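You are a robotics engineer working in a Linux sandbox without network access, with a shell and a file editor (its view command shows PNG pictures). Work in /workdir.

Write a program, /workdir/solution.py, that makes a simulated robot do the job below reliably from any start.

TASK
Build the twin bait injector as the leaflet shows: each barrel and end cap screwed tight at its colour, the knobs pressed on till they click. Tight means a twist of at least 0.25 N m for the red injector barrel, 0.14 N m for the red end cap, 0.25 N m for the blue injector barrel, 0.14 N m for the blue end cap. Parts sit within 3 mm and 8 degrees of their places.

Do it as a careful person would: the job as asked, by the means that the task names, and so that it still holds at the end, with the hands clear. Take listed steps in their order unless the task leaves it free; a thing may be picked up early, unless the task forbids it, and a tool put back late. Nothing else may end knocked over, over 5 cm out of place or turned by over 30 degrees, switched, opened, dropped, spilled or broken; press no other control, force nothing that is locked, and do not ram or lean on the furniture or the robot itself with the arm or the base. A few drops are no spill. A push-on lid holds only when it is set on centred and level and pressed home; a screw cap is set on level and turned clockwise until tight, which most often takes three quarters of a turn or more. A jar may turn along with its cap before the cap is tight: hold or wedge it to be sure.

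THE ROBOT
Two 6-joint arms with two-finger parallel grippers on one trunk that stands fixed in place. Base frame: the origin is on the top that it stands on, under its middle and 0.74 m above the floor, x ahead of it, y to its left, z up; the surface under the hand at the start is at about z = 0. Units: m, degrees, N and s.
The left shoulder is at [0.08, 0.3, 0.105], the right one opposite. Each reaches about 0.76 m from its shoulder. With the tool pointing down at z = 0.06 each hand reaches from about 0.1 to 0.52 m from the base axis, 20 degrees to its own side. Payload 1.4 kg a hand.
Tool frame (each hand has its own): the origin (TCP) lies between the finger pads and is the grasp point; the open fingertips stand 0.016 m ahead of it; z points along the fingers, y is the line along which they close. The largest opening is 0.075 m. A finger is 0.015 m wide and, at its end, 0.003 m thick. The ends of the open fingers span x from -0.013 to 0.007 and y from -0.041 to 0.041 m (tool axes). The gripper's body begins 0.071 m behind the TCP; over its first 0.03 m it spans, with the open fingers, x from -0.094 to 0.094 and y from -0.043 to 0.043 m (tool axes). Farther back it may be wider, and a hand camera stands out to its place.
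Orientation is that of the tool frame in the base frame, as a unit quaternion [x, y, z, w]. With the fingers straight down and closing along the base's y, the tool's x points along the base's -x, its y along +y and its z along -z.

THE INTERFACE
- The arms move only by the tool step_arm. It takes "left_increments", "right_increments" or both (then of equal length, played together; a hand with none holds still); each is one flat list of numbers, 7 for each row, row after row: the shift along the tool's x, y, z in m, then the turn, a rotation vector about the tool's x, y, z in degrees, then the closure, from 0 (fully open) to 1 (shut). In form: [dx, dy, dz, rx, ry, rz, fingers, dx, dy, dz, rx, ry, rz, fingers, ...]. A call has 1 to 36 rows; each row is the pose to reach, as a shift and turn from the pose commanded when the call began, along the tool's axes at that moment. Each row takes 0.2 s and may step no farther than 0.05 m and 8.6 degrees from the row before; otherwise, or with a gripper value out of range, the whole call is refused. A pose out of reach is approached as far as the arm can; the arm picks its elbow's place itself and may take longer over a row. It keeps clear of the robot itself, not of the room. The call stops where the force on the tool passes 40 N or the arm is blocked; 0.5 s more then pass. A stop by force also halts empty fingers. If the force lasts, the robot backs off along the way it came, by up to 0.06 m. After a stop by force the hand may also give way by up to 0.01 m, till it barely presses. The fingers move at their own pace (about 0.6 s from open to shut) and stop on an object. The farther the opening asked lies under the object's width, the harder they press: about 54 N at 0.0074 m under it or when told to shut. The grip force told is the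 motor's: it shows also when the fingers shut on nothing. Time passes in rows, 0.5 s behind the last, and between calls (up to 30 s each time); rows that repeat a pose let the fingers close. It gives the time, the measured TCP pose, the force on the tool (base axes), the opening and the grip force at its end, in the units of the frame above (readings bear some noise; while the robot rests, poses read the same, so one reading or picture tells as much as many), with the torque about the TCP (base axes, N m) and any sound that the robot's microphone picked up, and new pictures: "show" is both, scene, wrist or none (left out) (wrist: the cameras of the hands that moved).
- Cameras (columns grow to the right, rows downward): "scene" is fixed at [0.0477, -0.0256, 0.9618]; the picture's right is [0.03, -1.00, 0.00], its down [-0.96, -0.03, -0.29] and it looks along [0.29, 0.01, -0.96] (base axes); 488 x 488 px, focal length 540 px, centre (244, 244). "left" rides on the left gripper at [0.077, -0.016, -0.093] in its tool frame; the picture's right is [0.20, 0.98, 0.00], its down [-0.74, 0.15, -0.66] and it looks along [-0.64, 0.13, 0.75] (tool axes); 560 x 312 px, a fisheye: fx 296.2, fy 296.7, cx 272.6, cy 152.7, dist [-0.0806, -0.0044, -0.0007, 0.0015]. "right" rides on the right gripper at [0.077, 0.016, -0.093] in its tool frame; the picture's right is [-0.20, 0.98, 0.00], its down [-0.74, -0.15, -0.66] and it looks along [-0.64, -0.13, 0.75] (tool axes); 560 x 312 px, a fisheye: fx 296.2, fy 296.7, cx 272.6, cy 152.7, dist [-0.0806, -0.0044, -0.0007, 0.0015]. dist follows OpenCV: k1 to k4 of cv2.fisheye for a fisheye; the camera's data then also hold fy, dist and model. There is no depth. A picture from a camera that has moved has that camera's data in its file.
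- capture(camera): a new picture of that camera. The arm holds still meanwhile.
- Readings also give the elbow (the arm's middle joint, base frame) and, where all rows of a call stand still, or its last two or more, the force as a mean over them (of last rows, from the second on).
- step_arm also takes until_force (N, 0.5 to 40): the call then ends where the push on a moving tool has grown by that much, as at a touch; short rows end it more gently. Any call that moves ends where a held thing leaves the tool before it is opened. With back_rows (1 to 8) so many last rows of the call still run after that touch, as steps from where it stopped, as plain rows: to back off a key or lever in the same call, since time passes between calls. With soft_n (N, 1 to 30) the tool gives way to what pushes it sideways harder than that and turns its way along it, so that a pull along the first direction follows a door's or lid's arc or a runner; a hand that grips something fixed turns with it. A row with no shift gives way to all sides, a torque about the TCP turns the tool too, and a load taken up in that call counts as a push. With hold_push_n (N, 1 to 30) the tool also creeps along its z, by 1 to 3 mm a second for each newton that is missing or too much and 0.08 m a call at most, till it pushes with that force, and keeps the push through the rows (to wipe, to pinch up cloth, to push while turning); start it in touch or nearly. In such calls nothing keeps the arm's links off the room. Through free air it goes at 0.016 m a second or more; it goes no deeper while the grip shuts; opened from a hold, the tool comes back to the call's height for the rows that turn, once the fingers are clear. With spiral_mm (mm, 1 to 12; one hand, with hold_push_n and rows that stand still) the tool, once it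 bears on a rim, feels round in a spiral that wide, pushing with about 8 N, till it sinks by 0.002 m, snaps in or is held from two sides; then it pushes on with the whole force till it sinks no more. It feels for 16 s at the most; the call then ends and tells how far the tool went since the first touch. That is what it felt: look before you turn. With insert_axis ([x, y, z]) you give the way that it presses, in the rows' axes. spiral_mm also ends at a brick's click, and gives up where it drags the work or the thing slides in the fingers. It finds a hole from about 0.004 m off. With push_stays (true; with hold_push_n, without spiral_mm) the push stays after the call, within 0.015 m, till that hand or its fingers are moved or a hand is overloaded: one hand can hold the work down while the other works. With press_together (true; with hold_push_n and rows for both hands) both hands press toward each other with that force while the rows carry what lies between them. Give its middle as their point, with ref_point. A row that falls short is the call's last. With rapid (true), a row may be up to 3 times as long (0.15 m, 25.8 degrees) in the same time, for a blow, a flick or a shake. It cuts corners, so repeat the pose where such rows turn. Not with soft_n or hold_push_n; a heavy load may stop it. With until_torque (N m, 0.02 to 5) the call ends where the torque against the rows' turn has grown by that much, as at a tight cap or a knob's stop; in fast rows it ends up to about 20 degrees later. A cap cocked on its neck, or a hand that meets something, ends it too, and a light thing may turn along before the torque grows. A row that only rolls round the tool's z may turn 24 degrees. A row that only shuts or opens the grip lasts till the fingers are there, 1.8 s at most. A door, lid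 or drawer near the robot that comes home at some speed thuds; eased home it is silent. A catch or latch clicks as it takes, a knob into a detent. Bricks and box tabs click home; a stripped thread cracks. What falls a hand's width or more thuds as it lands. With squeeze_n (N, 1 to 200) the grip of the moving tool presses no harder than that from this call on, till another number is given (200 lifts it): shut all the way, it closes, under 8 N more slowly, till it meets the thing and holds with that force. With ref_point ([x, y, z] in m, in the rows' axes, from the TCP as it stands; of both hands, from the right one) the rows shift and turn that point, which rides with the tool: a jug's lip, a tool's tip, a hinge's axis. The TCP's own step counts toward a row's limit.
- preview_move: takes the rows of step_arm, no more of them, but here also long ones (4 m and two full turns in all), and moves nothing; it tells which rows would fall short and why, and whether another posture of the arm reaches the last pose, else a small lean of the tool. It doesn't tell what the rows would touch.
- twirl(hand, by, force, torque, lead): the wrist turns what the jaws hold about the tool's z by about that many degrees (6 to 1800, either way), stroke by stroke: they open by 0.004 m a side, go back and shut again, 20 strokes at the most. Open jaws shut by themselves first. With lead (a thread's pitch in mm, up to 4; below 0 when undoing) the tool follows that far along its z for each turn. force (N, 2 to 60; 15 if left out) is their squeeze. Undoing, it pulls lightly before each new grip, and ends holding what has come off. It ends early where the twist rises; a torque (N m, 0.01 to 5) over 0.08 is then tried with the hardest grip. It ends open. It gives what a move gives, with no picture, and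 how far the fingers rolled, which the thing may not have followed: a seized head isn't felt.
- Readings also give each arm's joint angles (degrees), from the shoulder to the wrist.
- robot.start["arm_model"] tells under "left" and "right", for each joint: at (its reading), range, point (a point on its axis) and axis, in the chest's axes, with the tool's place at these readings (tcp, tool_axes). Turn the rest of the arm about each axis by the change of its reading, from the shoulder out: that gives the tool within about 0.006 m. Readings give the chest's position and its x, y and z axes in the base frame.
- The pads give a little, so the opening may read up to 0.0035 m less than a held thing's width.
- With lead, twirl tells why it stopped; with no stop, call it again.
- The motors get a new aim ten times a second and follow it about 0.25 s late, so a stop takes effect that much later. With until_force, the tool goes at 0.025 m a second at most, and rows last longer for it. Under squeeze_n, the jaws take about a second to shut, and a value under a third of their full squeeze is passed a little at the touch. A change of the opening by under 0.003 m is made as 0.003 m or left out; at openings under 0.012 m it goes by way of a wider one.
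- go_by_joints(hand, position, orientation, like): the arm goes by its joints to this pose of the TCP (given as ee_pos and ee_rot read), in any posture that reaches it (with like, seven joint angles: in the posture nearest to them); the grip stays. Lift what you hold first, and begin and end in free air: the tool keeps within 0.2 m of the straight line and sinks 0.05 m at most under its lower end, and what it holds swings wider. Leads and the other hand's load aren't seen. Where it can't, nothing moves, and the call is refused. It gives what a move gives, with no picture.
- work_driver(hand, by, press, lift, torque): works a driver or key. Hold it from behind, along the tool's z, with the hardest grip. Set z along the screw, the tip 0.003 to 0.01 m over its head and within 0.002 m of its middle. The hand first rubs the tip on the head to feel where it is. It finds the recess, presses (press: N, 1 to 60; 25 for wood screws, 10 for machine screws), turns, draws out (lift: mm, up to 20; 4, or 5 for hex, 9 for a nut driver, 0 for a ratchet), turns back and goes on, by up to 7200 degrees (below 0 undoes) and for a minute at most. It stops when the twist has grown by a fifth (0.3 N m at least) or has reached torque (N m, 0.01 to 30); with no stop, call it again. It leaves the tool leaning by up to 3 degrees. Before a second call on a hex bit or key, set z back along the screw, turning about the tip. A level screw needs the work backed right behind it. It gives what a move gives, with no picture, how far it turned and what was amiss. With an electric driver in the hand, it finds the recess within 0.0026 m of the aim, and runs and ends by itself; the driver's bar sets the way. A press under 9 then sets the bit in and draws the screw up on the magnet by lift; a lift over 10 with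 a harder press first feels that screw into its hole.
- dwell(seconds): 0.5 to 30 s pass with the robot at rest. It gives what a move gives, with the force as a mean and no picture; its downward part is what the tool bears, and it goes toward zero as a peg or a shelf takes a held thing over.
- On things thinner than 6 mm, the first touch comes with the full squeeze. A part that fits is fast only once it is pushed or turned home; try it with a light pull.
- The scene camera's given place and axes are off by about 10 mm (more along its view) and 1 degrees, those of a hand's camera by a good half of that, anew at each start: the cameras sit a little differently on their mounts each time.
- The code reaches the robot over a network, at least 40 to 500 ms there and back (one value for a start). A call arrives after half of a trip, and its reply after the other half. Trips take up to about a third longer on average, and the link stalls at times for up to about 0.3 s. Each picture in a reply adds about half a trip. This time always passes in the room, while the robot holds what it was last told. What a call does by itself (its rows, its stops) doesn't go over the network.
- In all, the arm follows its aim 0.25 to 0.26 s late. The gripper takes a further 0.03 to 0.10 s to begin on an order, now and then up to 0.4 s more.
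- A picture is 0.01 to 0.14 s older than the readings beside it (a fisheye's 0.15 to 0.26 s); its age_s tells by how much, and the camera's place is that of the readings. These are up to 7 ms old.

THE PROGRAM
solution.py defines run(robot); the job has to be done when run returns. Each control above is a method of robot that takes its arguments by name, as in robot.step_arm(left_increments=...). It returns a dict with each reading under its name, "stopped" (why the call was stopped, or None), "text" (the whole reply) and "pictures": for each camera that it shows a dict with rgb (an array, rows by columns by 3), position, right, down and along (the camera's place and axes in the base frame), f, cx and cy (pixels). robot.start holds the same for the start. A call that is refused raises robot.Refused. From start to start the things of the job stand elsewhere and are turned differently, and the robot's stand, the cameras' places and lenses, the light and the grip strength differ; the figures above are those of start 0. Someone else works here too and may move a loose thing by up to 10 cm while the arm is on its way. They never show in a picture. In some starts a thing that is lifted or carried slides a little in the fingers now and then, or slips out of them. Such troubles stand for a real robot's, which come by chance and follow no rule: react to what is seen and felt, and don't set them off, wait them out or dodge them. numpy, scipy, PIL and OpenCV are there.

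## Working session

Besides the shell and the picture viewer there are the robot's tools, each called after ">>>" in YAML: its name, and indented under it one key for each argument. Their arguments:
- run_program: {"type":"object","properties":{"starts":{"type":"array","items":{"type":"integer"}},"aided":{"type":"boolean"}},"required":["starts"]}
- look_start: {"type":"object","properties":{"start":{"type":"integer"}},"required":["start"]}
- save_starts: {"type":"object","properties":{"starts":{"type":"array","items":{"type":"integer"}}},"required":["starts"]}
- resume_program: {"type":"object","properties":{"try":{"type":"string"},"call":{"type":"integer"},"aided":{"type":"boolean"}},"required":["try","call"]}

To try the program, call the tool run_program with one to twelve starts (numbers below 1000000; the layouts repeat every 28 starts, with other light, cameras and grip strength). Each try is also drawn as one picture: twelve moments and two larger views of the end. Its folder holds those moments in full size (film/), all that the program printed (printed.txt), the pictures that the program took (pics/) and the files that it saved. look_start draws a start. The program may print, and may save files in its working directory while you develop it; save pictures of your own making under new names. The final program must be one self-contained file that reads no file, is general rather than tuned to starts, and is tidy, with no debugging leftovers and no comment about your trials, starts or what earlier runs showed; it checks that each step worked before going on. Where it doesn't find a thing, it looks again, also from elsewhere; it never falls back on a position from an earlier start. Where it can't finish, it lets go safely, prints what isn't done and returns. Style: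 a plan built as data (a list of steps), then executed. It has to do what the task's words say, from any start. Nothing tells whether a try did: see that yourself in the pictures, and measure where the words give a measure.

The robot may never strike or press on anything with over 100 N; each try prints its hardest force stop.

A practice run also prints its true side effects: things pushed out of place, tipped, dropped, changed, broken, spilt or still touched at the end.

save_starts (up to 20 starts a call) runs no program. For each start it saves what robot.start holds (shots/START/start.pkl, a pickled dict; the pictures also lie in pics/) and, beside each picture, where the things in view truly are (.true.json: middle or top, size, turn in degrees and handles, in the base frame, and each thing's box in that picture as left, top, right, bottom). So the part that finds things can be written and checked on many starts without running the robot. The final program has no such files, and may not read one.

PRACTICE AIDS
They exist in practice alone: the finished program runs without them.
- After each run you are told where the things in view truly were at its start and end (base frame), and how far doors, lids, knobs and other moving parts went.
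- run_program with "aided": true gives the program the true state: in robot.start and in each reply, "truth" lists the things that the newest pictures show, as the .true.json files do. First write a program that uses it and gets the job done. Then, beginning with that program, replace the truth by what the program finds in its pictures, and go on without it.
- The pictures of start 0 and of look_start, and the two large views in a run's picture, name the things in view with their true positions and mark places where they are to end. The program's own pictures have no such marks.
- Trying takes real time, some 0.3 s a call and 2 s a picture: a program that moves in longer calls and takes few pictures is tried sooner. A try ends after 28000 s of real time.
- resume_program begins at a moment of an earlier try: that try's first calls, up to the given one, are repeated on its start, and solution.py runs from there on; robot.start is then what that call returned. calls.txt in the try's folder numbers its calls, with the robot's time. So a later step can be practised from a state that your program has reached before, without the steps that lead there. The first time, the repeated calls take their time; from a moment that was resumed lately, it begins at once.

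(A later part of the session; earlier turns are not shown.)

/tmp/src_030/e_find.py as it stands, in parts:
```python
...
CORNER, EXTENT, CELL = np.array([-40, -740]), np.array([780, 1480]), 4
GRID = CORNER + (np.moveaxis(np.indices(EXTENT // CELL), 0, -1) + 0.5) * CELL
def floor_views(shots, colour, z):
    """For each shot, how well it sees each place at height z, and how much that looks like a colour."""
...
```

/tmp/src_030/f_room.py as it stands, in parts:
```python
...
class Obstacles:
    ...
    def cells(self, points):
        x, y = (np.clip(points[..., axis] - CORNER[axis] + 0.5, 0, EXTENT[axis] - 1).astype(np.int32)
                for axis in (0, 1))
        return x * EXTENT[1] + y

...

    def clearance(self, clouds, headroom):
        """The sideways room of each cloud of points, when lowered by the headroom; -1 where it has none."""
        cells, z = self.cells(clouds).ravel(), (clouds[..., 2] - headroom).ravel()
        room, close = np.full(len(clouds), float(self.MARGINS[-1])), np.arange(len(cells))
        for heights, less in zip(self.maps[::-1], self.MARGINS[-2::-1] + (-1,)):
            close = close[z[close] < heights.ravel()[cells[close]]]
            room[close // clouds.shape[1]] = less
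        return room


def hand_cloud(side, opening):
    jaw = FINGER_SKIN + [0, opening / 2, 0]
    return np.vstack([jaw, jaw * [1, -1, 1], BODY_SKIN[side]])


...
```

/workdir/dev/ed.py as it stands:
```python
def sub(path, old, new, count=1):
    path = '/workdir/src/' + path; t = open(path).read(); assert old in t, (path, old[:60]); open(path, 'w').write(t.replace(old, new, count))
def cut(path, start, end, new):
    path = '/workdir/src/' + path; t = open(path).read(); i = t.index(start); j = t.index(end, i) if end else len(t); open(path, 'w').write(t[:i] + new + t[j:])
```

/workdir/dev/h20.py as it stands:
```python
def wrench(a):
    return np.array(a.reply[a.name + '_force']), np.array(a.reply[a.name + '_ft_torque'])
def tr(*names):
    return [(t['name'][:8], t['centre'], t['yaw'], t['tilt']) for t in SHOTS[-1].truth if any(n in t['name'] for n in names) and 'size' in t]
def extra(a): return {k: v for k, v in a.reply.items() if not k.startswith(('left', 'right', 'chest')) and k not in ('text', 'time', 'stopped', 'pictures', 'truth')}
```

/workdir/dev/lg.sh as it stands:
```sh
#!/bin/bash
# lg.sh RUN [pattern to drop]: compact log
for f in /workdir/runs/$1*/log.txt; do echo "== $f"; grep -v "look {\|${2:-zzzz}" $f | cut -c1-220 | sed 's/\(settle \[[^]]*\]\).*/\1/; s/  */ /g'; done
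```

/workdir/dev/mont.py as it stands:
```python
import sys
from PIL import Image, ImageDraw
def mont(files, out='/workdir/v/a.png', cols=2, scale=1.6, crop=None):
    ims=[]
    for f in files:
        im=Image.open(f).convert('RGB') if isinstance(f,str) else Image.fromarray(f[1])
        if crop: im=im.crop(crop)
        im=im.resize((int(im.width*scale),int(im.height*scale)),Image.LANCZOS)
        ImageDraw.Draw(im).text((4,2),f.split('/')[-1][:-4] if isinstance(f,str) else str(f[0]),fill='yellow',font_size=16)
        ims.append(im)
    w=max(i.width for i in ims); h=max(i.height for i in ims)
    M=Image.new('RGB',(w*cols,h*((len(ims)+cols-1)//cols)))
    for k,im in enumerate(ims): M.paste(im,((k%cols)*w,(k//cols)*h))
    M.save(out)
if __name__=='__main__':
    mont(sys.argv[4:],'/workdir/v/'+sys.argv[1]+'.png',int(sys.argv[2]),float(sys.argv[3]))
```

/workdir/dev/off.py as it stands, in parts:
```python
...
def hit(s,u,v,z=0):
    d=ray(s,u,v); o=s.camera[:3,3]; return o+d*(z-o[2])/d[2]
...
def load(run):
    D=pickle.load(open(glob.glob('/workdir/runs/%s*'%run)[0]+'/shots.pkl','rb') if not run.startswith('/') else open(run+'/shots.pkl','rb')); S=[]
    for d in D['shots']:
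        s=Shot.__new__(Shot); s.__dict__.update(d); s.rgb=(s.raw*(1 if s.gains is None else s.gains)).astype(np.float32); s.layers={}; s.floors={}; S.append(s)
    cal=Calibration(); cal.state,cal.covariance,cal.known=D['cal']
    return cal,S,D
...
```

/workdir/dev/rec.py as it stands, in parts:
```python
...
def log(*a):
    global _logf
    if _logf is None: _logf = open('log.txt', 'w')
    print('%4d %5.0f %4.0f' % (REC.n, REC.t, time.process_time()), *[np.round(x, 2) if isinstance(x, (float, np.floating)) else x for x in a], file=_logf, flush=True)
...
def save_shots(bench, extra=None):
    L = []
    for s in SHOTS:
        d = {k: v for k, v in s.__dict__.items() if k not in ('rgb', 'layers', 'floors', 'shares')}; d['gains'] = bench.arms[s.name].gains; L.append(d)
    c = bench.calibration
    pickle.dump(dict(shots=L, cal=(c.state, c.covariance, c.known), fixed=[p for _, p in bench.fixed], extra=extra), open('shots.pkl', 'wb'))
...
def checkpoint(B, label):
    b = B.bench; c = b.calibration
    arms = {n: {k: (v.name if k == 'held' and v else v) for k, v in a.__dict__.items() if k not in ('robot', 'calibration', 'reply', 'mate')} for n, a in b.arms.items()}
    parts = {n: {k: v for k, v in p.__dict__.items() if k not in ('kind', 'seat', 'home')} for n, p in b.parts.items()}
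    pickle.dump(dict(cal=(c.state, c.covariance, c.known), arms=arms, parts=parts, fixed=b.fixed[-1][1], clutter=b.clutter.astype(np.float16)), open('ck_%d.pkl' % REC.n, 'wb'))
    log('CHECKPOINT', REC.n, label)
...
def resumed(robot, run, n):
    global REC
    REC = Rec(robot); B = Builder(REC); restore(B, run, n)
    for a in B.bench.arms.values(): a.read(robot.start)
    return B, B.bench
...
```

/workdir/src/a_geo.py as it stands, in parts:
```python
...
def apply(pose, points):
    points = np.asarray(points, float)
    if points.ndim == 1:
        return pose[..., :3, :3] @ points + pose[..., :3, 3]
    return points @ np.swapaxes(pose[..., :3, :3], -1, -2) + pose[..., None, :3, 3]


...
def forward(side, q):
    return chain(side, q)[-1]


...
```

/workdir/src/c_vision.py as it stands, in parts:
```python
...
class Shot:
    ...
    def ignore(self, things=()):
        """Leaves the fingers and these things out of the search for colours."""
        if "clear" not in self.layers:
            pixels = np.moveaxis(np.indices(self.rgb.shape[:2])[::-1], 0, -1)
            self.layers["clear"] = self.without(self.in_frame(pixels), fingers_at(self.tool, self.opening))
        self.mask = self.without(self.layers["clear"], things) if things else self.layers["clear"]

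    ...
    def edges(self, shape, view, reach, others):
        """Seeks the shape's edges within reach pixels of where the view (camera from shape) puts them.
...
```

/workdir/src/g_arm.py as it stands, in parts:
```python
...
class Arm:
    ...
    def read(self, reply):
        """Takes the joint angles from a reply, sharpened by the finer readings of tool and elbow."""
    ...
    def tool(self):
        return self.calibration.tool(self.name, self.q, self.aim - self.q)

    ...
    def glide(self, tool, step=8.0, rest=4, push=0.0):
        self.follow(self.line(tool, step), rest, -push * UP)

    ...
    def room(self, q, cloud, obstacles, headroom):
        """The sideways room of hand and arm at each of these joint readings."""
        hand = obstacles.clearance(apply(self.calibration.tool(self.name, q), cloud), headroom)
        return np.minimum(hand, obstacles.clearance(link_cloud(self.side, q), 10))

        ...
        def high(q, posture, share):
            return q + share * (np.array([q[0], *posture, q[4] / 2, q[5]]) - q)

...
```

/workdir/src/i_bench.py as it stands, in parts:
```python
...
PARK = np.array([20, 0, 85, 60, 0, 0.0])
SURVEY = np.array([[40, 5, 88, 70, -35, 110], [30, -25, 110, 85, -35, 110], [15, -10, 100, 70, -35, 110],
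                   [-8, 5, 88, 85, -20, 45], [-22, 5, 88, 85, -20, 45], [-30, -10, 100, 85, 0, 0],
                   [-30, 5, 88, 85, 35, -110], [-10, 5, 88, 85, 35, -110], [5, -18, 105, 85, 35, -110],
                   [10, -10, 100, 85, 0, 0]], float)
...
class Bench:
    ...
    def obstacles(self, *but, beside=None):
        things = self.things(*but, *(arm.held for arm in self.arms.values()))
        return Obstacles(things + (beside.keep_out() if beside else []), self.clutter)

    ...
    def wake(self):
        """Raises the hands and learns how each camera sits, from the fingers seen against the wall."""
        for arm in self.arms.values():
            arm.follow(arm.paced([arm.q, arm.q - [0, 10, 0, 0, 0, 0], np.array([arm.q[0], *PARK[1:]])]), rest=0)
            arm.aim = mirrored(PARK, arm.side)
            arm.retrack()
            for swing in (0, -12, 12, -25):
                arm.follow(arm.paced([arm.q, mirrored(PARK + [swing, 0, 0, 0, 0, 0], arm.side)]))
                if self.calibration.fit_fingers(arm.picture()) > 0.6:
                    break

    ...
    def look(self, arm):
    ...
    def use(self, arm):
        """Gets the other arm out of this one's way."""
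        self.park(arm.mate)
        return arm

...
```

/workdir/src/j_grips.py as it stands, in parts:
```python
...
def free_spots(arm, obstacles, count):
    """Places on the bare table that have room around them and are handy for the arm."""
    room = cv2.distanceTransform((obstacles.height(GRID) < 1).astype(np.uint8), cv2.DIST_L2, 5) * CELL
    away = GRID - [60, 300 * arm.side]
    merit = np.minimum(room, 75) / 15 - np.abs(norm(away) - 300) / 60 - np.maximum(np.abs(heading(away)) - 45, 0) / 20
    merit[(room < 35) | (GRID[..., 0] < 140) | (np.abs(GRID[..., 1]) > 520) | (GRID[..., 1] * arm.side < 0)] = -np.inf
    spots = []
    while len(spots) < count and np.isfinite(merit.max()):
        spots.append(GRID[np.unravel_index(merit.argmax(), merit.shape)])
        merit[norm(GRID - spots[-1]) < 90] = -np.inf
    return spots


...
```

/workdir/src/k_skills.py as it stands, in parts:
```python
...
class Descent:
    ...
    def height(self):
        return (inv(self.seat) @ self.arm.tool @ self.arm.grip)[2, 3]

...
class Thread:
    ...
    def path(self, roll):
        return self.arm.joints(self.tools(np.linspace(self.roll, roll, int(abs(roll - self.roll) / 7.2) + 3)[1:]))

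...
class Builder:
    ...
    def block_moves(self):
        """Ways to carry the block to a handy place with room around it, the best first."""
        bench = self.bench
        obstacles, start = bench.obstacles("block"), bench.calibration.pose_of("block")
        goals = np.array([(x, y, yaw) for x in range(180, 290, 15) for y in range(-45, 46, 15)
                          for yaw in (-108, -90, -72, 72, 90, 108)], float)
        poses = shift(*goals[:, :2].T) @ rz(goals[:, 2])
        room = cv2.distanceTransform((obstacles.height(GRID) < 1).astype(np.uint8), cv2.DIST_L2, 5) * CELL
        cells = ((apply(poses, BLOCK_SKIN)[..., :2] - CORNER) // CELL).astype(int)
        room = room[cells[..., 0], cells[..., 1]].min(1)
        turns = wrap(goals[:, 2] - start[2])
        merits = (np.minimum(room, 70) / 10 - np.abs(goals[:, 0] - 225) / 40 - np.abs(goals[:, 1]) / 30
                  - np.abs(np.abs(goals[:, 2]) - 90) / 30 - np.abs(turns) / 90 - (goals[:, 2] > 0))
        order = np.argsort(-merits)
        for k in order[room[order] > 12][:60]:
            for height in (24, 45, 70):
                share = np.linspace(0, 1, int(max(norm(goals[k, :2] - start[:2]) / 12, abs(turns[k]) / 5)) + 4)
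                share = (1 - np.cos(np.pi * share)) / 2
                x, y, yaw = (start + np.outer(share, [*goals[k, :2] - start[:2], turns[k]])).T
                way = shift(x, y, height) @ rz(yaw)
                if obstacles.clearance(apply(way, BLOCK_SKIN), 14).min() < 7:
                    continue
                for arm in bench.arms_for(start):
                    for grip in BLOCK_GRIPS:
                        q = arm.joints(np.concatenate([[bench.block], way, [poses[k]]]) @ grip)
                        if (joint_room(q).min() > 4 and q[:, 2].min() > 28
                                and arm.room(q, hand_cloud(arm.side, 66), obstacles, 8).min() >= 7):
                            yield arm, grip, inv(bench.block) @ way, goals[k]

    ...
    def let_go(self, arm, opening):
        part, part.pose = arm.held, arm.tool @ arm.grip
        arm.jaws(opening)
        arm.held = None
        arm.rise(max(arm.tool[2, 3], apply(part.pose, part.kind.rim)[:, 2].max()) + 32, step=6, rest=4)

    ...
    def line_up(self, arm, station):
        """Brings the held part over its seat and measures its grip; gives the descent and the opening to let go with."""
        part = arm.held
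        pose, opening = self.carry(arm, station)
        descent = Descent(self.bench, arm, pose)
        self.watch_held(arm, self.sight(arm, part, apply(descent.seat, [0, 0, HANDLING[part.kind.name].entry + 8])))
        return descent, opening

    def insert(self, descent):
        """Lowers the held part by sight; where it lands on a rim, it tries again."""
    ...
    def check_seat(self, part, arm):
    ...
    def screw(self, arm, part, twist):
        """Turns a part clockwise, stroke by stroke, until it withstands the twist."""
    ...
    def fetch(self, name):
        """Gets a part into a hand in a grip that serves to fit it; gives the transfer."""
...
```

```bash
cd /workdir; tail -22 runs/043*/log.txt | cut -c1-200; tail -9 runs/043*/calls.txt; cat runs/043*/printed.txt | tail -5
```

```text
 306   725    5 inspect blue barrel 2 0.69 0.44 [ 406.58 -276.45   34.39] 97.67 -132.52
 306   725    5 plan blue barrel right -5.51 False [ 278.  -506.     0.5] [  55.06    0.     42.5    -0.   -120.     -0.  ]
 308   731    6   look {'right board': 0.93} [224.54  25.68 -90.06]
 308   731    6 take blue barrel 0.75 [-0.22  0.59 -2.09] [-2.79  1.07  0.89]
 310   737    6   settle [1.12 0.21 0.22] [ 0.18  0.07 -0.26  0.03 -0.17  0.07]
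 311   740    6   settle [0.4  0.65 0.06] [ 0.18  0.08 -0.28  0.16 -0.17  0.07]
 312   742    6   gripped 32.3 28.9 32.7 [ 0.09  0.    0.71  0.   -0.08  0.  ]
 314   745    6   look {'right board': 0.98} [224.56  25.69 -90.06]
 314   745    6   held 0.7 [-1.45  0.18 -0.57  1.01 -0.11  0.19]
 317   753    6   look {} [224.56  25.69 -90.06]
 317   753    6   held 0.76 [-1.31  0.33  0.02  0.07  1.22 -0.01]
 323   768    6   look {} [224.56  25.69 -90.06]
 324   770    7  "solution.py", line 1026, in follow
    self.play(aims + aims[-1:] * rest, **options)
    ~~~~~~~~~^^^^^^^^^^^^^^^^^^^^^^^^^^^^^^^^^^^^
  File "solution.py", line 2257, in _pl
    q0, a0, t0 = self.q.copy(), self.aim.copy(), REC.t; _play(self, aims, **o)
                                                        ~~~~~^^^^^^^^^^^^^^^^^
  File "solution.py", line 982, in play
    raise (Slip if "left the tool" in reason else Resistance if "torque grew" in reason else Failure)(reason)
<run_path>.Failure: stopped in row 4 (right hand): the arm was blocked; the commanded pose is now the measured one

316 753.1 s step_arm
317 753.4 s capture
318 755.9 s step_arm
319 758.1 s step_arm
320 760.3 s step_arm
321 763.8 s step_arm
322 768.0 s step_arm
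323 768.3 s capture
324 770.1 s step_arm
```

View /workdir/runs/043_start24/film.png

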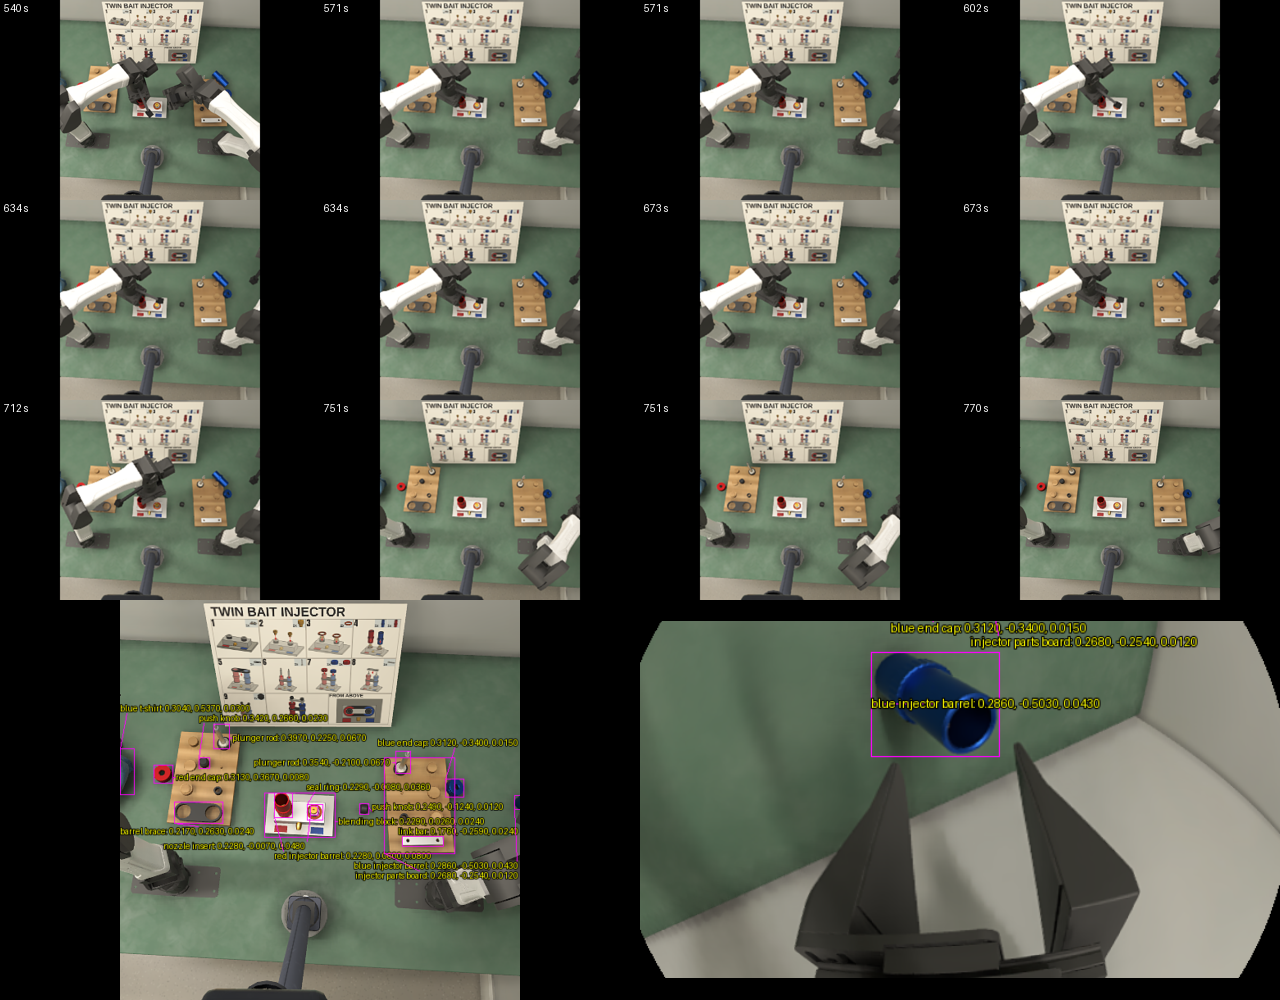

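```bash
cd /workdir; cat dev/off.py; sed -n 1,122p src/e_find.py | grep -n "def \|GRID\|CORNER" ; grep -n "GRID =\|CORNER\b.*=\|EXTENT.*=\|CELL.*=" src/*.py | head; ls runs | awk -F_ '{print $1}' | uniq -c | awk '$1>2'
```

```text
import sys,glob,pickle,time; sys.path.insert(0,'/workdir/dev')
for _f in sorted(glob.glob('/workdir/src/[a-y]_*.py')): exec(compile(open(_f).read(),_f,'exec'))
from mont import mont
np.set_printoptions(precision=2,suppress=True,linewidth=200)
def overlay(shot,items,s=2,crop=None,others=[]):
    im=cv2.resize(np.clip(shot.rgb,0,255).astype(np.uint8),None,fx=s,fy=s,interpolation=cv2.INTER_CUBIC); U=[]
    fing=[(a,inv(shot.camera)@b) for a,b in fingers_at(shot.tool,shot.opening)+others]
    for k,(shape,pose) in enumerate(items):
        view=inv(shot.camera)@pose; ch,ol=shot.visible_edges(shape,view,fing); uv=shot.project(apply(view,shape.points[ch])); U.append(uv)
        for (u,v),o in zip(uv,ol): cv2.circle(im,(int(((u+.5)*s-.5)*8),int(((v+.5)*s-.5)*8)),7,(255,0,255) if o else (0,255,255),-1,cv2.LINE_AA,3)
    if crop:
        c=(shot.pixels(apply(items[0][1],items[0][0].centre))*s).astype(int); im=np.pad(im,((crop,crop),(crop,crop),(0,0))); c=np.clip(c,0,[560*s,312*s]); im=im[c[1]:c[1]+2*crop,c[0]:c[0]+2*crop]
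    return np.ascontiguousarray(im)
def ray(s,u,v):
    p=(np.array([u,v],float)-s.middle)/s.focal; r=norm(p); a=r
    k1,k2,k3,k4=s.distortion
    for i in range(20): q=a*a; a=r/(1+q*(k1+q*(k2+q*(k3+q*k4))))
    return s.camera[:3,:3]@np.r_[np.sin(a)*p/r,np.cos(a)]
def hit(s,u,v,z=0):
    d=ray(s,u,v); o=s.camera[:3,3]; return o+d*(z-o[2])/d[2]
def tri(*obs):
    A=0;b=0
    for s,u,v in obs: d=ray(s,u,v); P=np.eye(3)-np.outer(d,d); A=A+P; b=b+P@s.camera[:3,3]
    return np.linalg.solve(A,b)
def load(run):
    D=pickle.load(open(glob.glob('/workdir/runs/%s*'%run)[0]+'/shots.pkl','rb') if not run.startswith('/') else open(run+'/shots.pkl','rb')); S=[]
    for d in D['shots']:
        s=Shot.__new__(Shot); s.__dict__.update(d); s.rgb=(s.raw*(1 if s.gains is None else s.gains)).astype(np.float32); s.layers={}; s.floors={}; S.append(s)
    cal=Calibration(); cal.state,cal.covariance,cal.known=D['cal']
    return cal,S,D
def bench_from(run):
    _,S,D=load(run); b=Bench.__new__(Bench); b.calibration=Calibration(); b.parts=parts_list(); b.arms={}; b.fixed=[(MAST,np.eye(4))]; b.clutter=np.zeros(EXTENT,np.float32)
    for s in S:
        if s.tag=='park': b.calibration.fit_fingers(s)
    b.overview=[s for s in S if s.tag=='survey']
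    for s in b.overview: s.settle(*b.calibration.place(s,b.calibration.state))
    b.understand(b.overview); return b,S,D
def use(n): t=open('/workdir/dev/%s.py'%n).read(); exec(t[:t.rindex('\nif __name')].replace("exec(open('/workdir/dev/off.py').read())",''),globals())
5:CORNER, EXTENT, CELL = np.array([-40, -740]), np.array([780, 1480]), 4
6:GRID = CORNER + (np.moveaxis(np.indices(EXTENT // CELL), 0, -1) + 0.5) * CELL
9:def floor_views(shots, colour, z):
11:    points = np.dstack([GRID, np.full(GRID.shape[:2], z)])
20:def floor_map(shots, colour, z):
27:def best_placement(shots, patches, allowed=True, yaws=range(0, 360, 6)):
43:        best = max(best, (score[cell], *GRID[cell], yaw))
47:def seek_block(shots, allowed):
57:def seek_board(shots, allowed, side):
62:        ("orange", 22, 0.3, circle(22, 0, -38 * side, -35), None)], allowed & (GRID[..., 1] * side > 0))
65:def seek_leaflet(shots):
72:    _, x, y, yaw = best_placement(shots, patches, (GRID[..., 0] > 330) & (np.abs(GRID[..., 1]) < 350), range(-45, 46, 3))
76:def seek_clutter(shots, things):
81:    known = Obstacles(things, np.zeros(EXTENT, np.float32)).height(GRID, 11) > 0
88:def fit_pose(shape, pose, shots, others, sigma, reaches, axes=np.eye(3), slack=0.5):
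115:def refit_pose(shape, pose, shots, others, sigma, axes=np.eye(3)):
src/e_find.py:5:CORNER, EXTENT, CELL = np.array([-40, -740]), np.array([780, 1480]), 4
src/e_find.py:6:GRID = CORNER + (np.moveaxis(np.indices(EXTENT // CELL), 0, -1) + 0.5) * CELL
src/e_find.py:85:    return cv2.resize(np.minimum(covered * 15 + 2.5 * depth, 105).astype(np.float32), None, fx=CELL, fy=CELL)
      3 006
      3 012
      4 013
      3 014
```

```bash
cd /workdir; cat src/e_find.py; sed -n 1,110p src/c_vision.py
```

```text
# ---------------------------------------------------------------- finding things

CORNER, EXTENT, CELL = np.array([-40, -740]), np.array([780, 1480]), 4
GRID = CORNER + (np.moveaxis(np.indices(EXTENT // CELL), 0, -1) + 0.5) * CELL


def floor_views(shots, colour, z):
    """For each shot, how well it sees each place at height z, and how much that looks like a colour."""
    points = np.dstack([GRID, np.full(GRID.shape[:2], z)])
    for shot in shots:
        if z not in shot.floors:
            sight = unit(shot.camera[:3, 3] - points)
            shot.floors[z] = shot.pixels(points).astype(np.float32), np.maximum(sight[..., 2], 0).astype(np.float32) ** 3
        uv, steepness = shot.floors[z]
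        yield steepness * sample(shot.mask, uv), sample(shot.layer(colour), uv)


def floor_map(shots, colour, z):
    total, weights = 0.0, 1e-2
    for weight, likeness in floor_views(shots, colour, z):
        total, weights = total + weight * likeness, weights + weight
    return total / weights


def best_placement(shots, patches, allowed=True, yaws=range(0, 360, 6)):
    """Where a flat pattern of (colour, height, weight, outline, hole) fits best: score, x, y and yaw."""
    maps = {(colour, z): floor_map(shots, colour, z) for colour, z, *_ in patches}
    half = int(max(norm(outline[:, :2]).max() for _, _, _, outline, _ in patches) / CELL) + 2
    best = (-np.inf,)
    for yaw in yaws:
        score = 0.0
        for colour, z, weight, *outlines in patches:
            kernel = np.zeros((2 * half + 1,) * 2, np.float32)
            for outline, value in zip(outlines, (1, 0)):
                if outline is not None:
                    corners = (apply(rz(yaw), outline)[:, 1::-1] / CELL + half) * 16
                    cv2.fillConvexPoly(kernel, corners.round().astype(np.int32), value, shift=4)
            score = score + weight * cv2.filter2D(maps[colour, z], -1, kernel / kernel.sum())
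        score = np.where(allowed, score, -np.inf)
        cell = np.unravel_index(score.argmax(), score.shape)
        best = max(best, (score[cell], *GRID[cell], yaw))
    return best


def seek_block(shots, allowed):
    base = rectangle(-80, 80, -50, 50, 0)
    return best_placement(shots, [
        ("grey", 33, 0.25, rectangle(-56, 56, -22, 22, 0), None),
        ("table", 10, -0.5, base, None),
        ("red patch", 10, 0.25, rectangle(-56, -30, -45, -32, 0), None),
        ("blue patch", 10, 0.25, rectangle(30, 56, -45, -32, 0), None),
        ("table", 10, 0.25, rectangle(-100, 100, -70, 70, 0), base * 1.1)], allowed)


def seek_board(shots, allowed, side):
    top = rectangle(-75, 75, -117, 117, 0)
    return best_placement(shots, [
        ("wood", 10, 1.0, top, None),
        ("wood", 10, -1.0, rectangle(-95, 95, -137, 137, 0), top),
        ("orange", 22, 0.3, circle(22, 0, -38 * side, -35), None)], allowed & (GRID[..., 1] * side > 0))


def seek_leaflet(shots):
    patches = [("table", 10, 1.0, rectangle(-30, -5, -210, 210, 0), None)]
    for z in (10, 33, 90):
        depth = z * CARD[2, 0] / CARD[2, 2]
        face = rectangle(depth, depth + 12, -210, 210, 0)
        patches += [("table", z, -0.6, face, None), ("paper", z, 0.3, face, None),
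                    ("table", z, 0.2, rectangle(depth, depth + 12, -235, 235, 0), face)]
    _, x, y, yaw = best_placement(shots, patches, (GRID[..., 0] > 330) & (np.abs(GRID[..., 1]) < 350), range(-45, 46, 3))
    return fit_pose(LEAFLET, shift(x, y) @ rz(yaw), shots, [], (10, 10, 1, 0.2, 0.2, 3), (16, 10, 6, 4))[0]


def seek_clutter(shots, things):
    """A height map of whatever else covers the table."""
    views = list(floor_views(shots, "table", 10))
    seen = np.max([weight > 0.05 for weight, _ in views], 0)
    bare = np.max([(weight > 0.05) * likeness for weight, likeness in views], 0) > 0.6
    known = Obstacles(things, np.zeros(EXTENT, np.float32)).height(GRID, 11) > 0
    disc = cv2.getStructuringElement(cv2.MORPH_ELLIPSE, (15, 15))
    covered = cv2.morphologyEx((seen & ~bare & ~known).astype(np.uint8), cv2.MORPH_OPEN, disc)
    depth = cv2.distanceTransform(covered, cv2.DIST_L2, 5) * CELL
    return cv2.resize(np.minimum(covered * 15 + 2.5 * depth, 105).astype(np.float32), None, fx=CELL, fy=CELL)


def fit_pose(shape, pose, shots, others, sigma, reaches, axes=np.eye(3), slack=0.5):
    """Fits a shape's edges to the shots; gives its pose and the share of its edges that was found.

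    Sigma is the doubt about the given pose, along and about the axes; slack is that of the cameras' places.
    """
    pivot = frame(axes, apply(pose, shape.centre))
    doubts = np.concatenate([sigma, np.full(3 * len(shots), slack)])
    unknowns, prior = np.zeros(len(doubts)), np.diag(1 / doubts ** 2)
    seen_from = [(inv(shot.camera), others + fingers_at(shot.tool, shot.opening)) for shot in shots]
    seen_from = [(view, [(other, view @ place) for other, place in near]) for view, near in seen_from]
    groups, sought = [], 0
    for reach in reaches:
        poses = pivot @ twist(unknowns[:6] + 1e-3 * np.vstack([np.zeros(6), np.eye(6)])) @ inv(pivot) @ pose
        change = untwist(inv(poses[0]) @ poses[1:]).T / 1e-3
        groups, sought = [], 0
        for k, (shot, (view, near)) in enumerate(zip(shots, seen_from)):
            own = slice(6 + 3 * k, 9 + 3 * k)
            found, offsets, count = shot.edges(shape, view @ shift(*unknowns[own]) @ poses[0], reach, near)
            rows = np.zeros((len(found), len(unknowns)))
            rows[:, :6], rows[:, own] = found @ change, found[:, :3] @ poses[0, :3, :3].T
            groups.append((rows, offsets))
            sought += count
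        unknowns += robust_step(groups, prior, unknowns, reach)[0]
    share = sum(np.sum(np.abs(offsets) < 0.7) for _, offsets in groups) / max(sought, 12)
    return pivot @ twist(unknowns[:6]) @ inv(pivot) @ pose, share


def refit_pose(shape, pose, shots, others, sigma, axes=np.eye(3)):
    """Fits a shape that should be about where it was; only if that fails does it look farther."""
    near = fit_pose(shape, pose, shots, others, sigma, (3, 3, 2, 1.5), axes, 0.15)
    if near[1] > 0.65:
        return near
    wider = [fit_pose(shape, pose, shots, others, np.multiply(sigma, 3), reaches, axes, 0.15)
             for reaches in ((7, 5, 3, 2, 1.5), (18, 12, 8, 5, 3, 2, 1.5))]
    return max([near] + wider, key=lambda fit: fit[1])


# ---------------------------------------------------------------- pictures

MOUNTS = {name: frame(np.array([[0.2029 * side, -0.7385, -0.6430], [0.9792, 0.1530 * side, 0.1333 * side],
                                [0.0, -0.6567, 0.7542]]), (77.5, -16.05 * side, -93.9))
          for name, side in SIDES.items()}
TABLE_GREEN = np.array([0.308, 0.378, 0.314])


def ramp(value, zero, one):
    return np.clip((value - zero) / (one - zero), 0, 1)


def sample(image, uv, smooth=cv2.INTER_LINEAR):
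    """The image's values at these pixel positions."""
    flat = np.asarray(uv, np.float32).reshape(-1, 2)
    padded = np.zeros((-(-len(flat) // 1024) * 1024 or 1024, 2), np.float32)
    padded[:len(flat)] = flat
    values = cv2.remap(image, padded.reshape(-1, 1024, 2), None, smooth, borderMode=cv2.BORDER_REPLICATE)
    return values.reshape((-1,) + image.shape[2:])[:len(flat)].reshape(uv.shape[:-1] + image.shape[2:])


def table_cast(rgb):
    """The gains that give the table its usual green, or None if little of it shows."""
    pixels = rgb[::4, ::4].reshape(-1, 3).astype(float)
    share = pixels / (pixels.sum(1, keepdims=True) + 1)
    table = (share[:, 1] - share[:, [0, 2]].mean(1) > 0.05) & (share[:, 2] > 0.25) & (pixels[:, 1] > 60)
    return TABLE_GREEN / np.median(share[table], 0) if table.mean() > 0.15 else None


class Shot:
    """A hand camera's picture, with the state of the arm that took it."""

    def __init__(self, picture, name, aim, opening, gains):
        self.name, self.opening = name, opening
        self.rgb = (picture["rgb"] * gains).astype(np.float32)
        self.focal, self.middle = np.array([picture["f"], picture["fy"]]), np.array([picture["cx"], picture["cy"]])
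        self.distortion = np.array(picture["dist"], float)
        told = frame(np.transpose([picture[k] for k in ("right", "down", "along")]), np.array(picture["position"]) * 1000)
        self.q = inverse(SIDES[name], told @ inv(MOUNTS[name]))
        self.strain = aim - self.q
        self.tool = self.camera = self.mask = None
        self.layers, self.floors = {}, {}

    def settle(self, tool, camera):
        self.tool, self.camera, self.floors = tool, camera, {}

    def project(self, points):
        """Pixel positions of points given in the camera's frame."""
        off_axis = np.hypot(points[..., 0], points[..., 1]) + 1e-9
        angle = np.minimum(np.arctan2(off_axis, points[..., 2]), 1.5)
        square = angle * angle
        k1, k2, k3, k4 = self.distortion
        scale = angle * (1 + square * (k1 + square * (k2 + square * (k3 + square * k4)))) / off_axis
        return points[..., :2] * scale[..., None] * self.focal + self.middle

    def pixels(self, points):
        return self.project(apply(inv(self.camera), points))

    def in_frame(self, uv):
        """Clear of the picture's border, its dark corners and the gripper's body."""
        return (uv[..., 1] > 3) & (uv[..., 1] < 268) & (norm(uv - self.middle) < 268)

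    def layer(self, name):
        """How much each pixel looks like this colour, from 0 to 1."""
        if name not in self.layers:
            self.layers[name] = self.likeness(name).astype(np.float32)
        return self.layers[name]

    def silhouette(self, things):
        image = np.zeros(self.rgb.shape[:2], np.uint8)
        for shape, pose in things:
            corners = apply(pose, shape.triangles.reshape(-1, 3)).reshape(-1, 3, 1, 3)
            shares = np.arange(0, 1, 0.125 if shape.radius > 45 else 1)[:, None]
            outlines = self.pixels((corners + (np.roll(corners, -1, 1) - corners) * shares).reshape(len(corners), -1, 3))
            for outline in outlines[self.in_frame(outlines).any(1)].round().astype(np.int32):
                cv2.fillPoly(image, [outline], 1)
        return image

    def without(self, mask, things):
        """The mask with the things blanked out."""
        return cv2.erode((mask * (1 - self.silhouette(things))).astype(np.uint8), np.ones((5, 5))).astype(np.float32)

    def ignore(self, things=()):
        """Leaves the fingers and these things out of the search for colours."""
        if "clear" not in self.layers:
            pixels = np.moveaxis(np.indices(self.rgb.shape[:2])[::-1], 0, -1)
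            self.layers["clear"] = self.without(self.in_frame(pixels), fingers_at(self.tool, self.opening))
        self.mask = self.without(self.layers["clear"], things) if things else self.layers["clear"]

    def likeness(self, name):
        if "hsv" not in self.layers:
            self.layers["hsv"] = cv2.cvtColor(cv2.GaussianBlur(self.rgb, (0, 0), 0.7) + 2, cv2.COLOR_RGB2HSV)
        hue, saturation, value = np.moveaxis(self.layers["hsv"], -1, 0)

        def near(wanted, width, soft):
            return ramp(np.abs(wrap(hue - wanted)), width + soft, width)

        if name == "table":
            return near(135, 32, 14) * ramp(saturation, 0.11, 0.19)
        if name == "off table":
            return 1 - self.layer("table")
        if name == "wood":
            return near(34, 12, 14) * ramp(saturation, 0.22, 0.34) * ramp(saturation, 0.76, 0.66)
        if name == "brass":
            return np.maximum(near(52, 13, 5) * ramp(saturation, 0.52, 0.64),
                              near(55, 9, 5) * ramp(saturation, 0.25, 0.4) * ramp(value, 170, 210))
        if name == "orange":
            return near(18, 5, 5) * ramp(saturation, 0.52, 0.66)
```

```bash
cd /workdir; cat > dev/w1.py <<'EOF'
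exec(open('/workdir/dev/off.py').read())
cal,S,D=load('043'); s=S[-1]; print(s.n, s.tool[:3,3], s.tool[:3,2], s.camera[:3,3], s.q)
cv2.imwrite('/workdir/v/a.png', cv2.resize(s.rgb.clip(0,255).astype(np.uint8)[...,::-1],None,fx=1.5,fy=1.5))
EOF
python3 dev/w1.py; ls runs | sed -n 1,45p | tr '\n' ' '; ls shots | tr '\n' ' '
```

```text
323 [ 231.81 -498.5    96.51] [ 0.63  0.01 -0.78] [ 162.35 -415.44  171.58] [-72.06  -6.75 124.31  47.36  37.15  -8.19]
003_start24 004_start0 005_start24 006_start11 006_start16 006_start24 007_start0 008_start24 008_start5 009_start5 010_start5 011_start5 012_start12 012_start2 012_start5 013_start0 013_start13 013_start24 013_start3 014_start0 014_start24 014_start3 015_start0 015_start13 016_start0 016_start13 017_start0 017_start5 018_start11 018_start24 019_start24 020_start24 021_start24 022_start24 023_start24 024_start24 025_start24 026_start24 027_start24 028_start24 029_start24 030_start24 031_start24 032_start24 033_start24 0 1 10 11 12 13 14 15 16 17 18 19 2 20 21 22 23 24 25 26 3 4 5 6 7 8 9 
```

View /workdir/v/a.png

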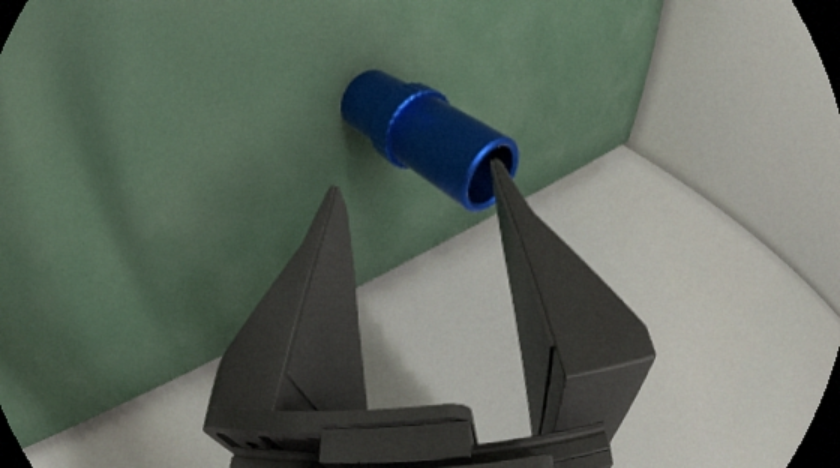

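```bash
cd /workdir; cat > dev/w1.py <<'EOF'
exec(open('/workdir/dev/off.py').read())
cal,S,D=load('043'); s=S[-1]
for u,v in ((625,145),(25,445),(220,355),(450,238),(660,10)): print(hit(s,u/1.5,v/1.5))
for run in ('018_start11','018_start24','017_start0','017_start5','016_start13','014_start3','012_start12','012_start2'):
    try: cal,S,D=load(run)
    except Exception as e: print(run,e); continue
    S=[s for s in S[:24] if s.tool is not None][-20:]
    for s in S: s.ignore()
    views=list(floor_views(S,'table',0)); seen=np.max([w>0.02 for w,_ in views],0); bare=np.max([(w>0.02)*l for w,l in views],0)>0.6
    img=np.dstack([seen*100,bare*200,seen*100]).astype(np.uint8); globals().setdefault('ims',[]).append(img[::-1,::-1])
    ys=GRID[...,1][bare & (GRID[...,0]>150)&(GRID[...,0]<450)]; xs=GRID[...,0][bare]; print(run,np.percentile(ys,[0.1,99.9]),np.percentile(xs,[0.1,99.9]))
ims+=[ims[0]*0]*(-len(ims)%3)
cv2.imwrite('/workdir/v/a.png',np.vstack([np.hstack(ims[i:i+3]) for i in range(0,len(ims),3)]))
EOF
python3 dev/w1.py
```

```text
[ 680.  -648.3    0. ]
[ -20.98 -641.94    0.  ]
[ 165.62 -642.7     0.  ]
[ 358.91 -643.33    0.  ]
[ 680.65 -455.36    0.  ]
018_start11 [-686.  626.] [-38. 738.]
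018_start24 [-638.  674.] [-38. 690.]
017_start0 [Errno 2] No such file or directory: '/workdir/runs/017_start0/shots.pkl'
017_start5 [Errno 2] No such file or directory: '/workdir/runs/017_start5/shots.pkl'
016_start13 [Errno 2] No such file or directory: '/workdir/runs/016_start13/shots.pkl'
014_start3 [-586.    710.76] [-38. 738.]
012_start12 tuple indices must be integers or slices, not str
012_start2 tuple indices must be integers or slices, not str
```

View /workdir/v/a.png

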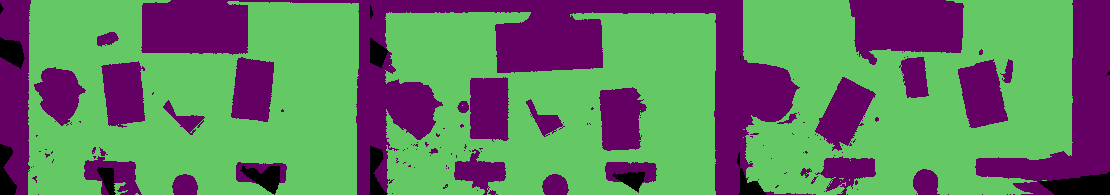

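```bash
cd /workdir; python3 - <<'EOF'
import sys; sys.path.insert(0,'dev')
from ed import *
sub('e_find.py', '''    """A height map of whatever else covers the table."""''', '''    """A height map of whatever else covers the table, and of the walls that may stand at its edges."""''')
sub('e_find.py', '''    return cv2.resize(np.minimum(covered * 15 + 2.5 * depth, 105).astype(np.float32), None, fx=CELL, fy=CELL)
''', '''    heights = np.minimum(covered * 15 + 2.5 * depth, 105).astype(np.float32)
    rows, columns = (np.flatnonzero(bare.sum(axis) > 25) for axis in (1, 0))
    heights[rows[-1]:] = heights[:, :columns[0] + 1] = heights[:, columns[-1]:] = 900
    return np.kron(heights, np.ones((CELL, CELL), np.float32))
''')
EOF
cat > dev/w2.py <<'EOF'
exec(open('/workdir/dev/off.py').read())
for q in list(SURVEY)+[PARK, PARK+[12,0,0,0,0,0]]:
    P=apply(forward(1,q),hand_cloud(1,75)); print(q, P[:,1].max().round(), P[:,0].max().round(), P[:,2].min().round())
vias=np.vstack([PARK,SURVEY,PARK]); m=0
for a,b in zip(vias,vias[1:]):
    print(max(apply(forward(1,q),hand_cloud(1,75))[:,1].max() for q in np.linspace(a,b,15)).round(),end=' ')
import json
print()
for k in range(27):
    st=pickle.load(open('/workdir/shots/%d/start.pkl'%k,'rb')); p=st['pictures']['scene']
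    print(k, np.round(p['position'],3), end='; ')
EOF
python3 dev/w2.py
```

```text
[ 40.   5.  88.  70. -35. 110.] 551.0 460.0 222.0
[ 30. -25. 110.  85. -35. 110.] 424.0 348.0 228.0
[ 15. -10. 100.  70. -35. 110.] 409.0 423.0 234.0
[ -8.   5.  88.  85. -20.  45.] 303.0 427.0 168.0
[-22.   5.  88.  85. -20.  45.] 233.0 393.0 168.0
[-30. -10. 100.  85.   0.   0.] 264.0 338.0 165.0
[ -30.    5.   88.   85.   35. -110.] 296.0 441.0 207.0
[ -10.    5.   88.   85.   35. -110.] 417.0 441.0 207.0
[   5.  -18.  105.   85.   35. -110.] 491.0 329.0 228.0
[ 10. -10. 100.  85.   0.   0.] 413.0 350.0 165.0
[20.  0. 85. 60.  0.  0.] 498.0 459.0 211.0
[32.  0. 85. 60.  0.  0.] 567.0 434.0 211.0
551.0 551.0 425.0 409.0 303.0 264.0 339.0 417.0 491.0 492.0 498.0 
0 [ 0.05 -0.03  0.96]; 1 [0.07 0.88 0.35]; 2 [-0.18  0.39  0.8 ]; 3 [-0.07  1.18  0.4 ]; 4 [0.11 0.1  1.01]; 5 [-0.39  1.14  1.23]; 6 [0.02 0.97 0.33]; 7 [-0.74  0.95  1.02]; 8 [-0.01  0.66  1.15]; 9 [ 0.07 -0.02  1.08]; 10 [-0.09 -0.05  1.05]; 11 [-0.61  1.31  0.45]; 12 [-0.26  0.74  0.96]; 13 [-0.1   0.27  0.9 ]; 14 [-0.18 -0.56  0.81]; 15 [0.03 0.38 0.86]; 16 [0.03 0.02 1.  ]; 17 [0.09 0.74 0.38]; 18 [0.02 0.12 0.99]; 19 [ 0.02 -0.08  1.09]; 20 [-0.13  0.85  0.99]; 21 [-0.35  0.96  1.32]; 22 [-0.01 -0.07  0.96]; 23 [-0.01  0.03  1.02]; 24 [-0.03 -0.03  1.02]; 25 [-0.2  -0.4   0.81]; 26 [ 0.05 -0.04  1.02]; 
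```

```bash
cd /workdir; python3 - <<'EOF'
import sys; sys.path.insert(0,'dev')
from ed import *
sub('i_bench.py', '[[40, 5, 88, 70, -35, 110]', '[[33, 5, 88, 70, -35, 110]')
sub('i_bench.py', '(0, -12, 12, -25)', '(0, -12, 5, -25)')
sub('j_grips.py', '''    room = cv2.distanceTransform((obstacles.height(GRID) < 1).astype(np.uint8), cv2.DIST_L2, 5) * CELL
    away''', '''    room, away''')
sub('j_grips.py', '''room, away = GRID - [60, 300 * arm.side]''', '''room, away = obstacles.distances(1), GRID - [60, 300 * arm.side]''')
sub('j_grips.py', '''(np.abs(GRID[..., 1]) > 520) | ''', '''(obstacles.distances(200) < 130) | ''')
sub('f_room.py', '''    def clearance(self''', '''    def distances(self, height):
        """For each place of the grid, the distance to the nearest thing that is at least so high."""
        return cv2.distanceTransform((self.height(GRID) < height).astype(np.uint8), cv2.DIST_L2, 5) * CELL

    def clearance(self''')
sub('k_skills.py', '''        room = cv2.distanceTransform((obstacles.height(GRID) < 1).astype(np.uint8), cv2.DIST_L2, 5) * CELL
''', '')
sub('k_skills.py', '''room = room[cells[..., 0]''', '''room = obstacles.distances(1)[cells[..., 0]''')
EOF
cat >> dev/h20.py <<'EOF'
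def walls24(b): b.clutter[720:] = b.clutter[:, :100] = b.clutter[:, 1412:] = 900
EOF
cat > dev/e23.py <<'EOF'
def run(robot):
    B, b = resumed(robot, '043_start24', 300); walls24(b)
    try:
        t = B.fetch('blue barrel'); a = t.arm; p = a.held; checkpoint(B, 'fetched'); d, op = B.line_up(a, t.sink); B.insert(d)
        a.glide(d.tool(-1), step=2, push=2); b.look(a); log('TRUTH', d.height, tr('blue inj'))
        B.screw(a, p, .25); B.check_seat(p, a); log(tr('inj', 'block')); b.use(a); checkpoint(B, 'blue barrel tight')
        t = B.fetch('brace'); a = t.arm; p = a.held; checkpoint(B, 'fetched'); d, op = B.line_up(a, t.sink); B.insert(d); b.look(a); log(tr('brace'))
        B.let_go(a, op); B.check_seat(p, a); log(tr('brace')); b.use(a); checkpoint(B, 'brace')
    except Exception: log(traceback.format_exc()[-1000:])
    save_shots(b)
EOF
dev/build.sh dev/rec.py dev/h20.py dev/e23.py
```

```text
2289 solution.py
```

>>> resume_program:
  try: "043_start24"
  call: 300
  aided: true

```text
start 24: the program ran to its end; ended at 838 s after 51 calls; force stops 0; side effects: none; picture: runs/044_start24/film.png
truly, at the start (base frame, m): blending block middle [0.288, 0.044, 0.024], turned -152.0 degrees; nozzle insert middle [0.24, 0.371, 0.01], turned -84.0 degrees; seal ring middle [0.274, 0.301, 0.023], turned -90.0 degrees; plunger rod middle [0.397, 0.225, 0.067], turned -90.0 degrees; barrel brace middle [0.217, 0.264, 0.024], turned -90.0 degrees; nozzle insert middle [0.31, -0.145, 0.01], turned 46.0 degrees; seal ring middle [0.236, -0.294, 0.023], turned -86.0 degrees; plunger rod middle [0.354, -0.21, 0.067], turned -86.0 degrees; link bar middle [0.177, -0.259, 0.024], turned -86.0 degrees; red injector barrel middle [0.397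, 0.301, 0.055], turned -90.0 degrees; red end cap middle [0.313, 0.367, 0.008], turned 126.0 degrees; push knob middle [0.342, 0.266, 0.023], turned 98.0 degrees; blue injector barrel middle [0.38, -0.304, 0.031], turned -167.0 degrees; blue end cap middle [0.312, -0.34, 0.015], turned -160.0 degrees; push knob middle [0.249, -0.124, 0.012], turned 174.0 degrees; injector parts board middle [0.309, 0.263, 0.012], turned -90.0 degrees
truly, at the end (base frame, m): blending block middle [0.228, 0.026, 0.024], turned -90.0 degrees; seal ring middle [0.229, 0.06, 0.036], turned -168.0 degrees; plunger rod middle [0.397, 0.225, 0.067], turned -90.0 degrees; barrel brace middle [0.217, 0.263, 0.024], turned -90.0 degrees; seal ring middle [0.228, -0.008, 0.036], turned -66.0 degrees; plunger rod middle [0.354, -0.21, 0.067], turned -86.0 degrees; link bar middle [0.176, -0.259, 0.024], turned -86.0 degrees; red injector barrel middle [0.228, 0.06, 0.08], turned -76.0 degrees; red end cap middle [0.313, 0.367, 0.008], turned 126.0 degrees; push knob middle [0.342, 0.266, 0.023], turned 98.0 degrees; blue injector barrel middle [0.228, -0.008, 0.085], turned 2.0 degrees; blue end cap middle [0.312, -0.34, 0.015], turned -160.0 degrees; push knob middle [0.249, -0.124, 0.012], turned 174.0 degrees; blue t-shirt middle [0.304, 0.537, 0.03], its own corners (two of the hem, then the upper outer ends) [[0.338, 0.65, 0.003], [0.246, 0.542, 0.002], [0.261, 0.528, 0.014], [0.379, 0.576, 0.001]], the middle of its top edge [0.275, 0.474, 0.005], 19% lying open; injector parts board middle [0.268, -0.254, 0.012], turned -86.0 degrees; injector parts board middle [0.309, 0.263, 0.012], turned -90.0 degrees
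```

```bash
cd /workdir; dev/lg.sh 044 settle
```

```text
== /workdir/runs/044_start24/log.txt
 306 725 2 inspect blue barrel 2 0.68 0.51 [ 406.63 -276.58 34.01] 97.2 -132.86
 306 725 3 plan blue barrel right -5.5 False [ 278. -506. 0.5] [ 55.06 0. 42.5 -0. -120. -0. ]
 308 731 3 take blue barrel 0.76 [-0.06 0.37 -1.82] [-2.81 1.19 0.67]
 312 742 3 gripped 31.9 29.4 32.7 [ 0.22 0. 0.83 0. -0.01 0. ]
 314 745 4 held 0.69 [-1.13 -1.05 -2.21 -0.12 -0.54 0.2 ]
 317 753 4 held 0.75 [-0.73 0.54 0.25 0.19 1.17 0.01]
 325 774 4 inspect blue barrel 2 0.74 0.42 [ 279.77 -506.18 -0.17] 0.16 59.4
 325 774 5 plan blue barrel right 0.96 True [224.52 -8.56 37.3 ] [ -4. 0. 60. 0. 180. 0.]
 327 780 5 take blue barrel 0.84 [-0. 0. 0.] [-0.57 0.04 0.04]
 331 791 5 gripped 31.9 28.5 32.7 [-0.28 0. 0.05 0. -0.16 0. ]
 333 794 5 held 0.83 [ 0.56 -0.51 0.33 0.02 -0.38 0. ]
 333 794 5 CHECKPOINT 333 fetched
 338 811 8 held 0.75 [ 1.43 0.73 0.26 0.15 -0.09 0.01]
 344 822 8 held 0.78 [-0.11 0.44 -0.08 0.02 -0.04 0.01]
 346 828 8 dipped -4.95 [-0.01 0.21 0.01 -1.06 0.1 -0.32]
 347 830 8 lowered 5.33 [-0.5 0.55 -0.03 0.31 0.27 -0.22]
 349 833 9 TRUTH 5.11 [('blue inj', [0.228, -0.008, 0.085], 2.0, 0)]
 350 837 9 screw blue barrel -30.0 54.0 -30.0 189.83
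 351 838 9 Traceback (most recent call last):
 File "solution.py", line 2285, in run
 B.screw(a, p, .25); B.check_seat(p, a); log(tr('inj', 'block')); b.use(a); checkpoint(B, 'blue barrel tight')
 ~~~~~~~^^^^^^^^^^^
 File "solution.py", line 2174, in screw
 thread.grip(thread.first, 25)
 ~~~~~~~~~~~^^^^^^^^^^^^^^^^^^
 File "solution.py", line 1897, in grip
 self.arm.follow(self.path(roll), rest=3)
 ~~~~~~~~~~~~~~~^^^^^^^^^^^^^^^^^^^^^^^^^
 File "solution.py", line 1031, in follow
 raise NoWay(f"out of the {self.name} arm's reach")
<run_path>.NoWay: out of the right arm's reach
```

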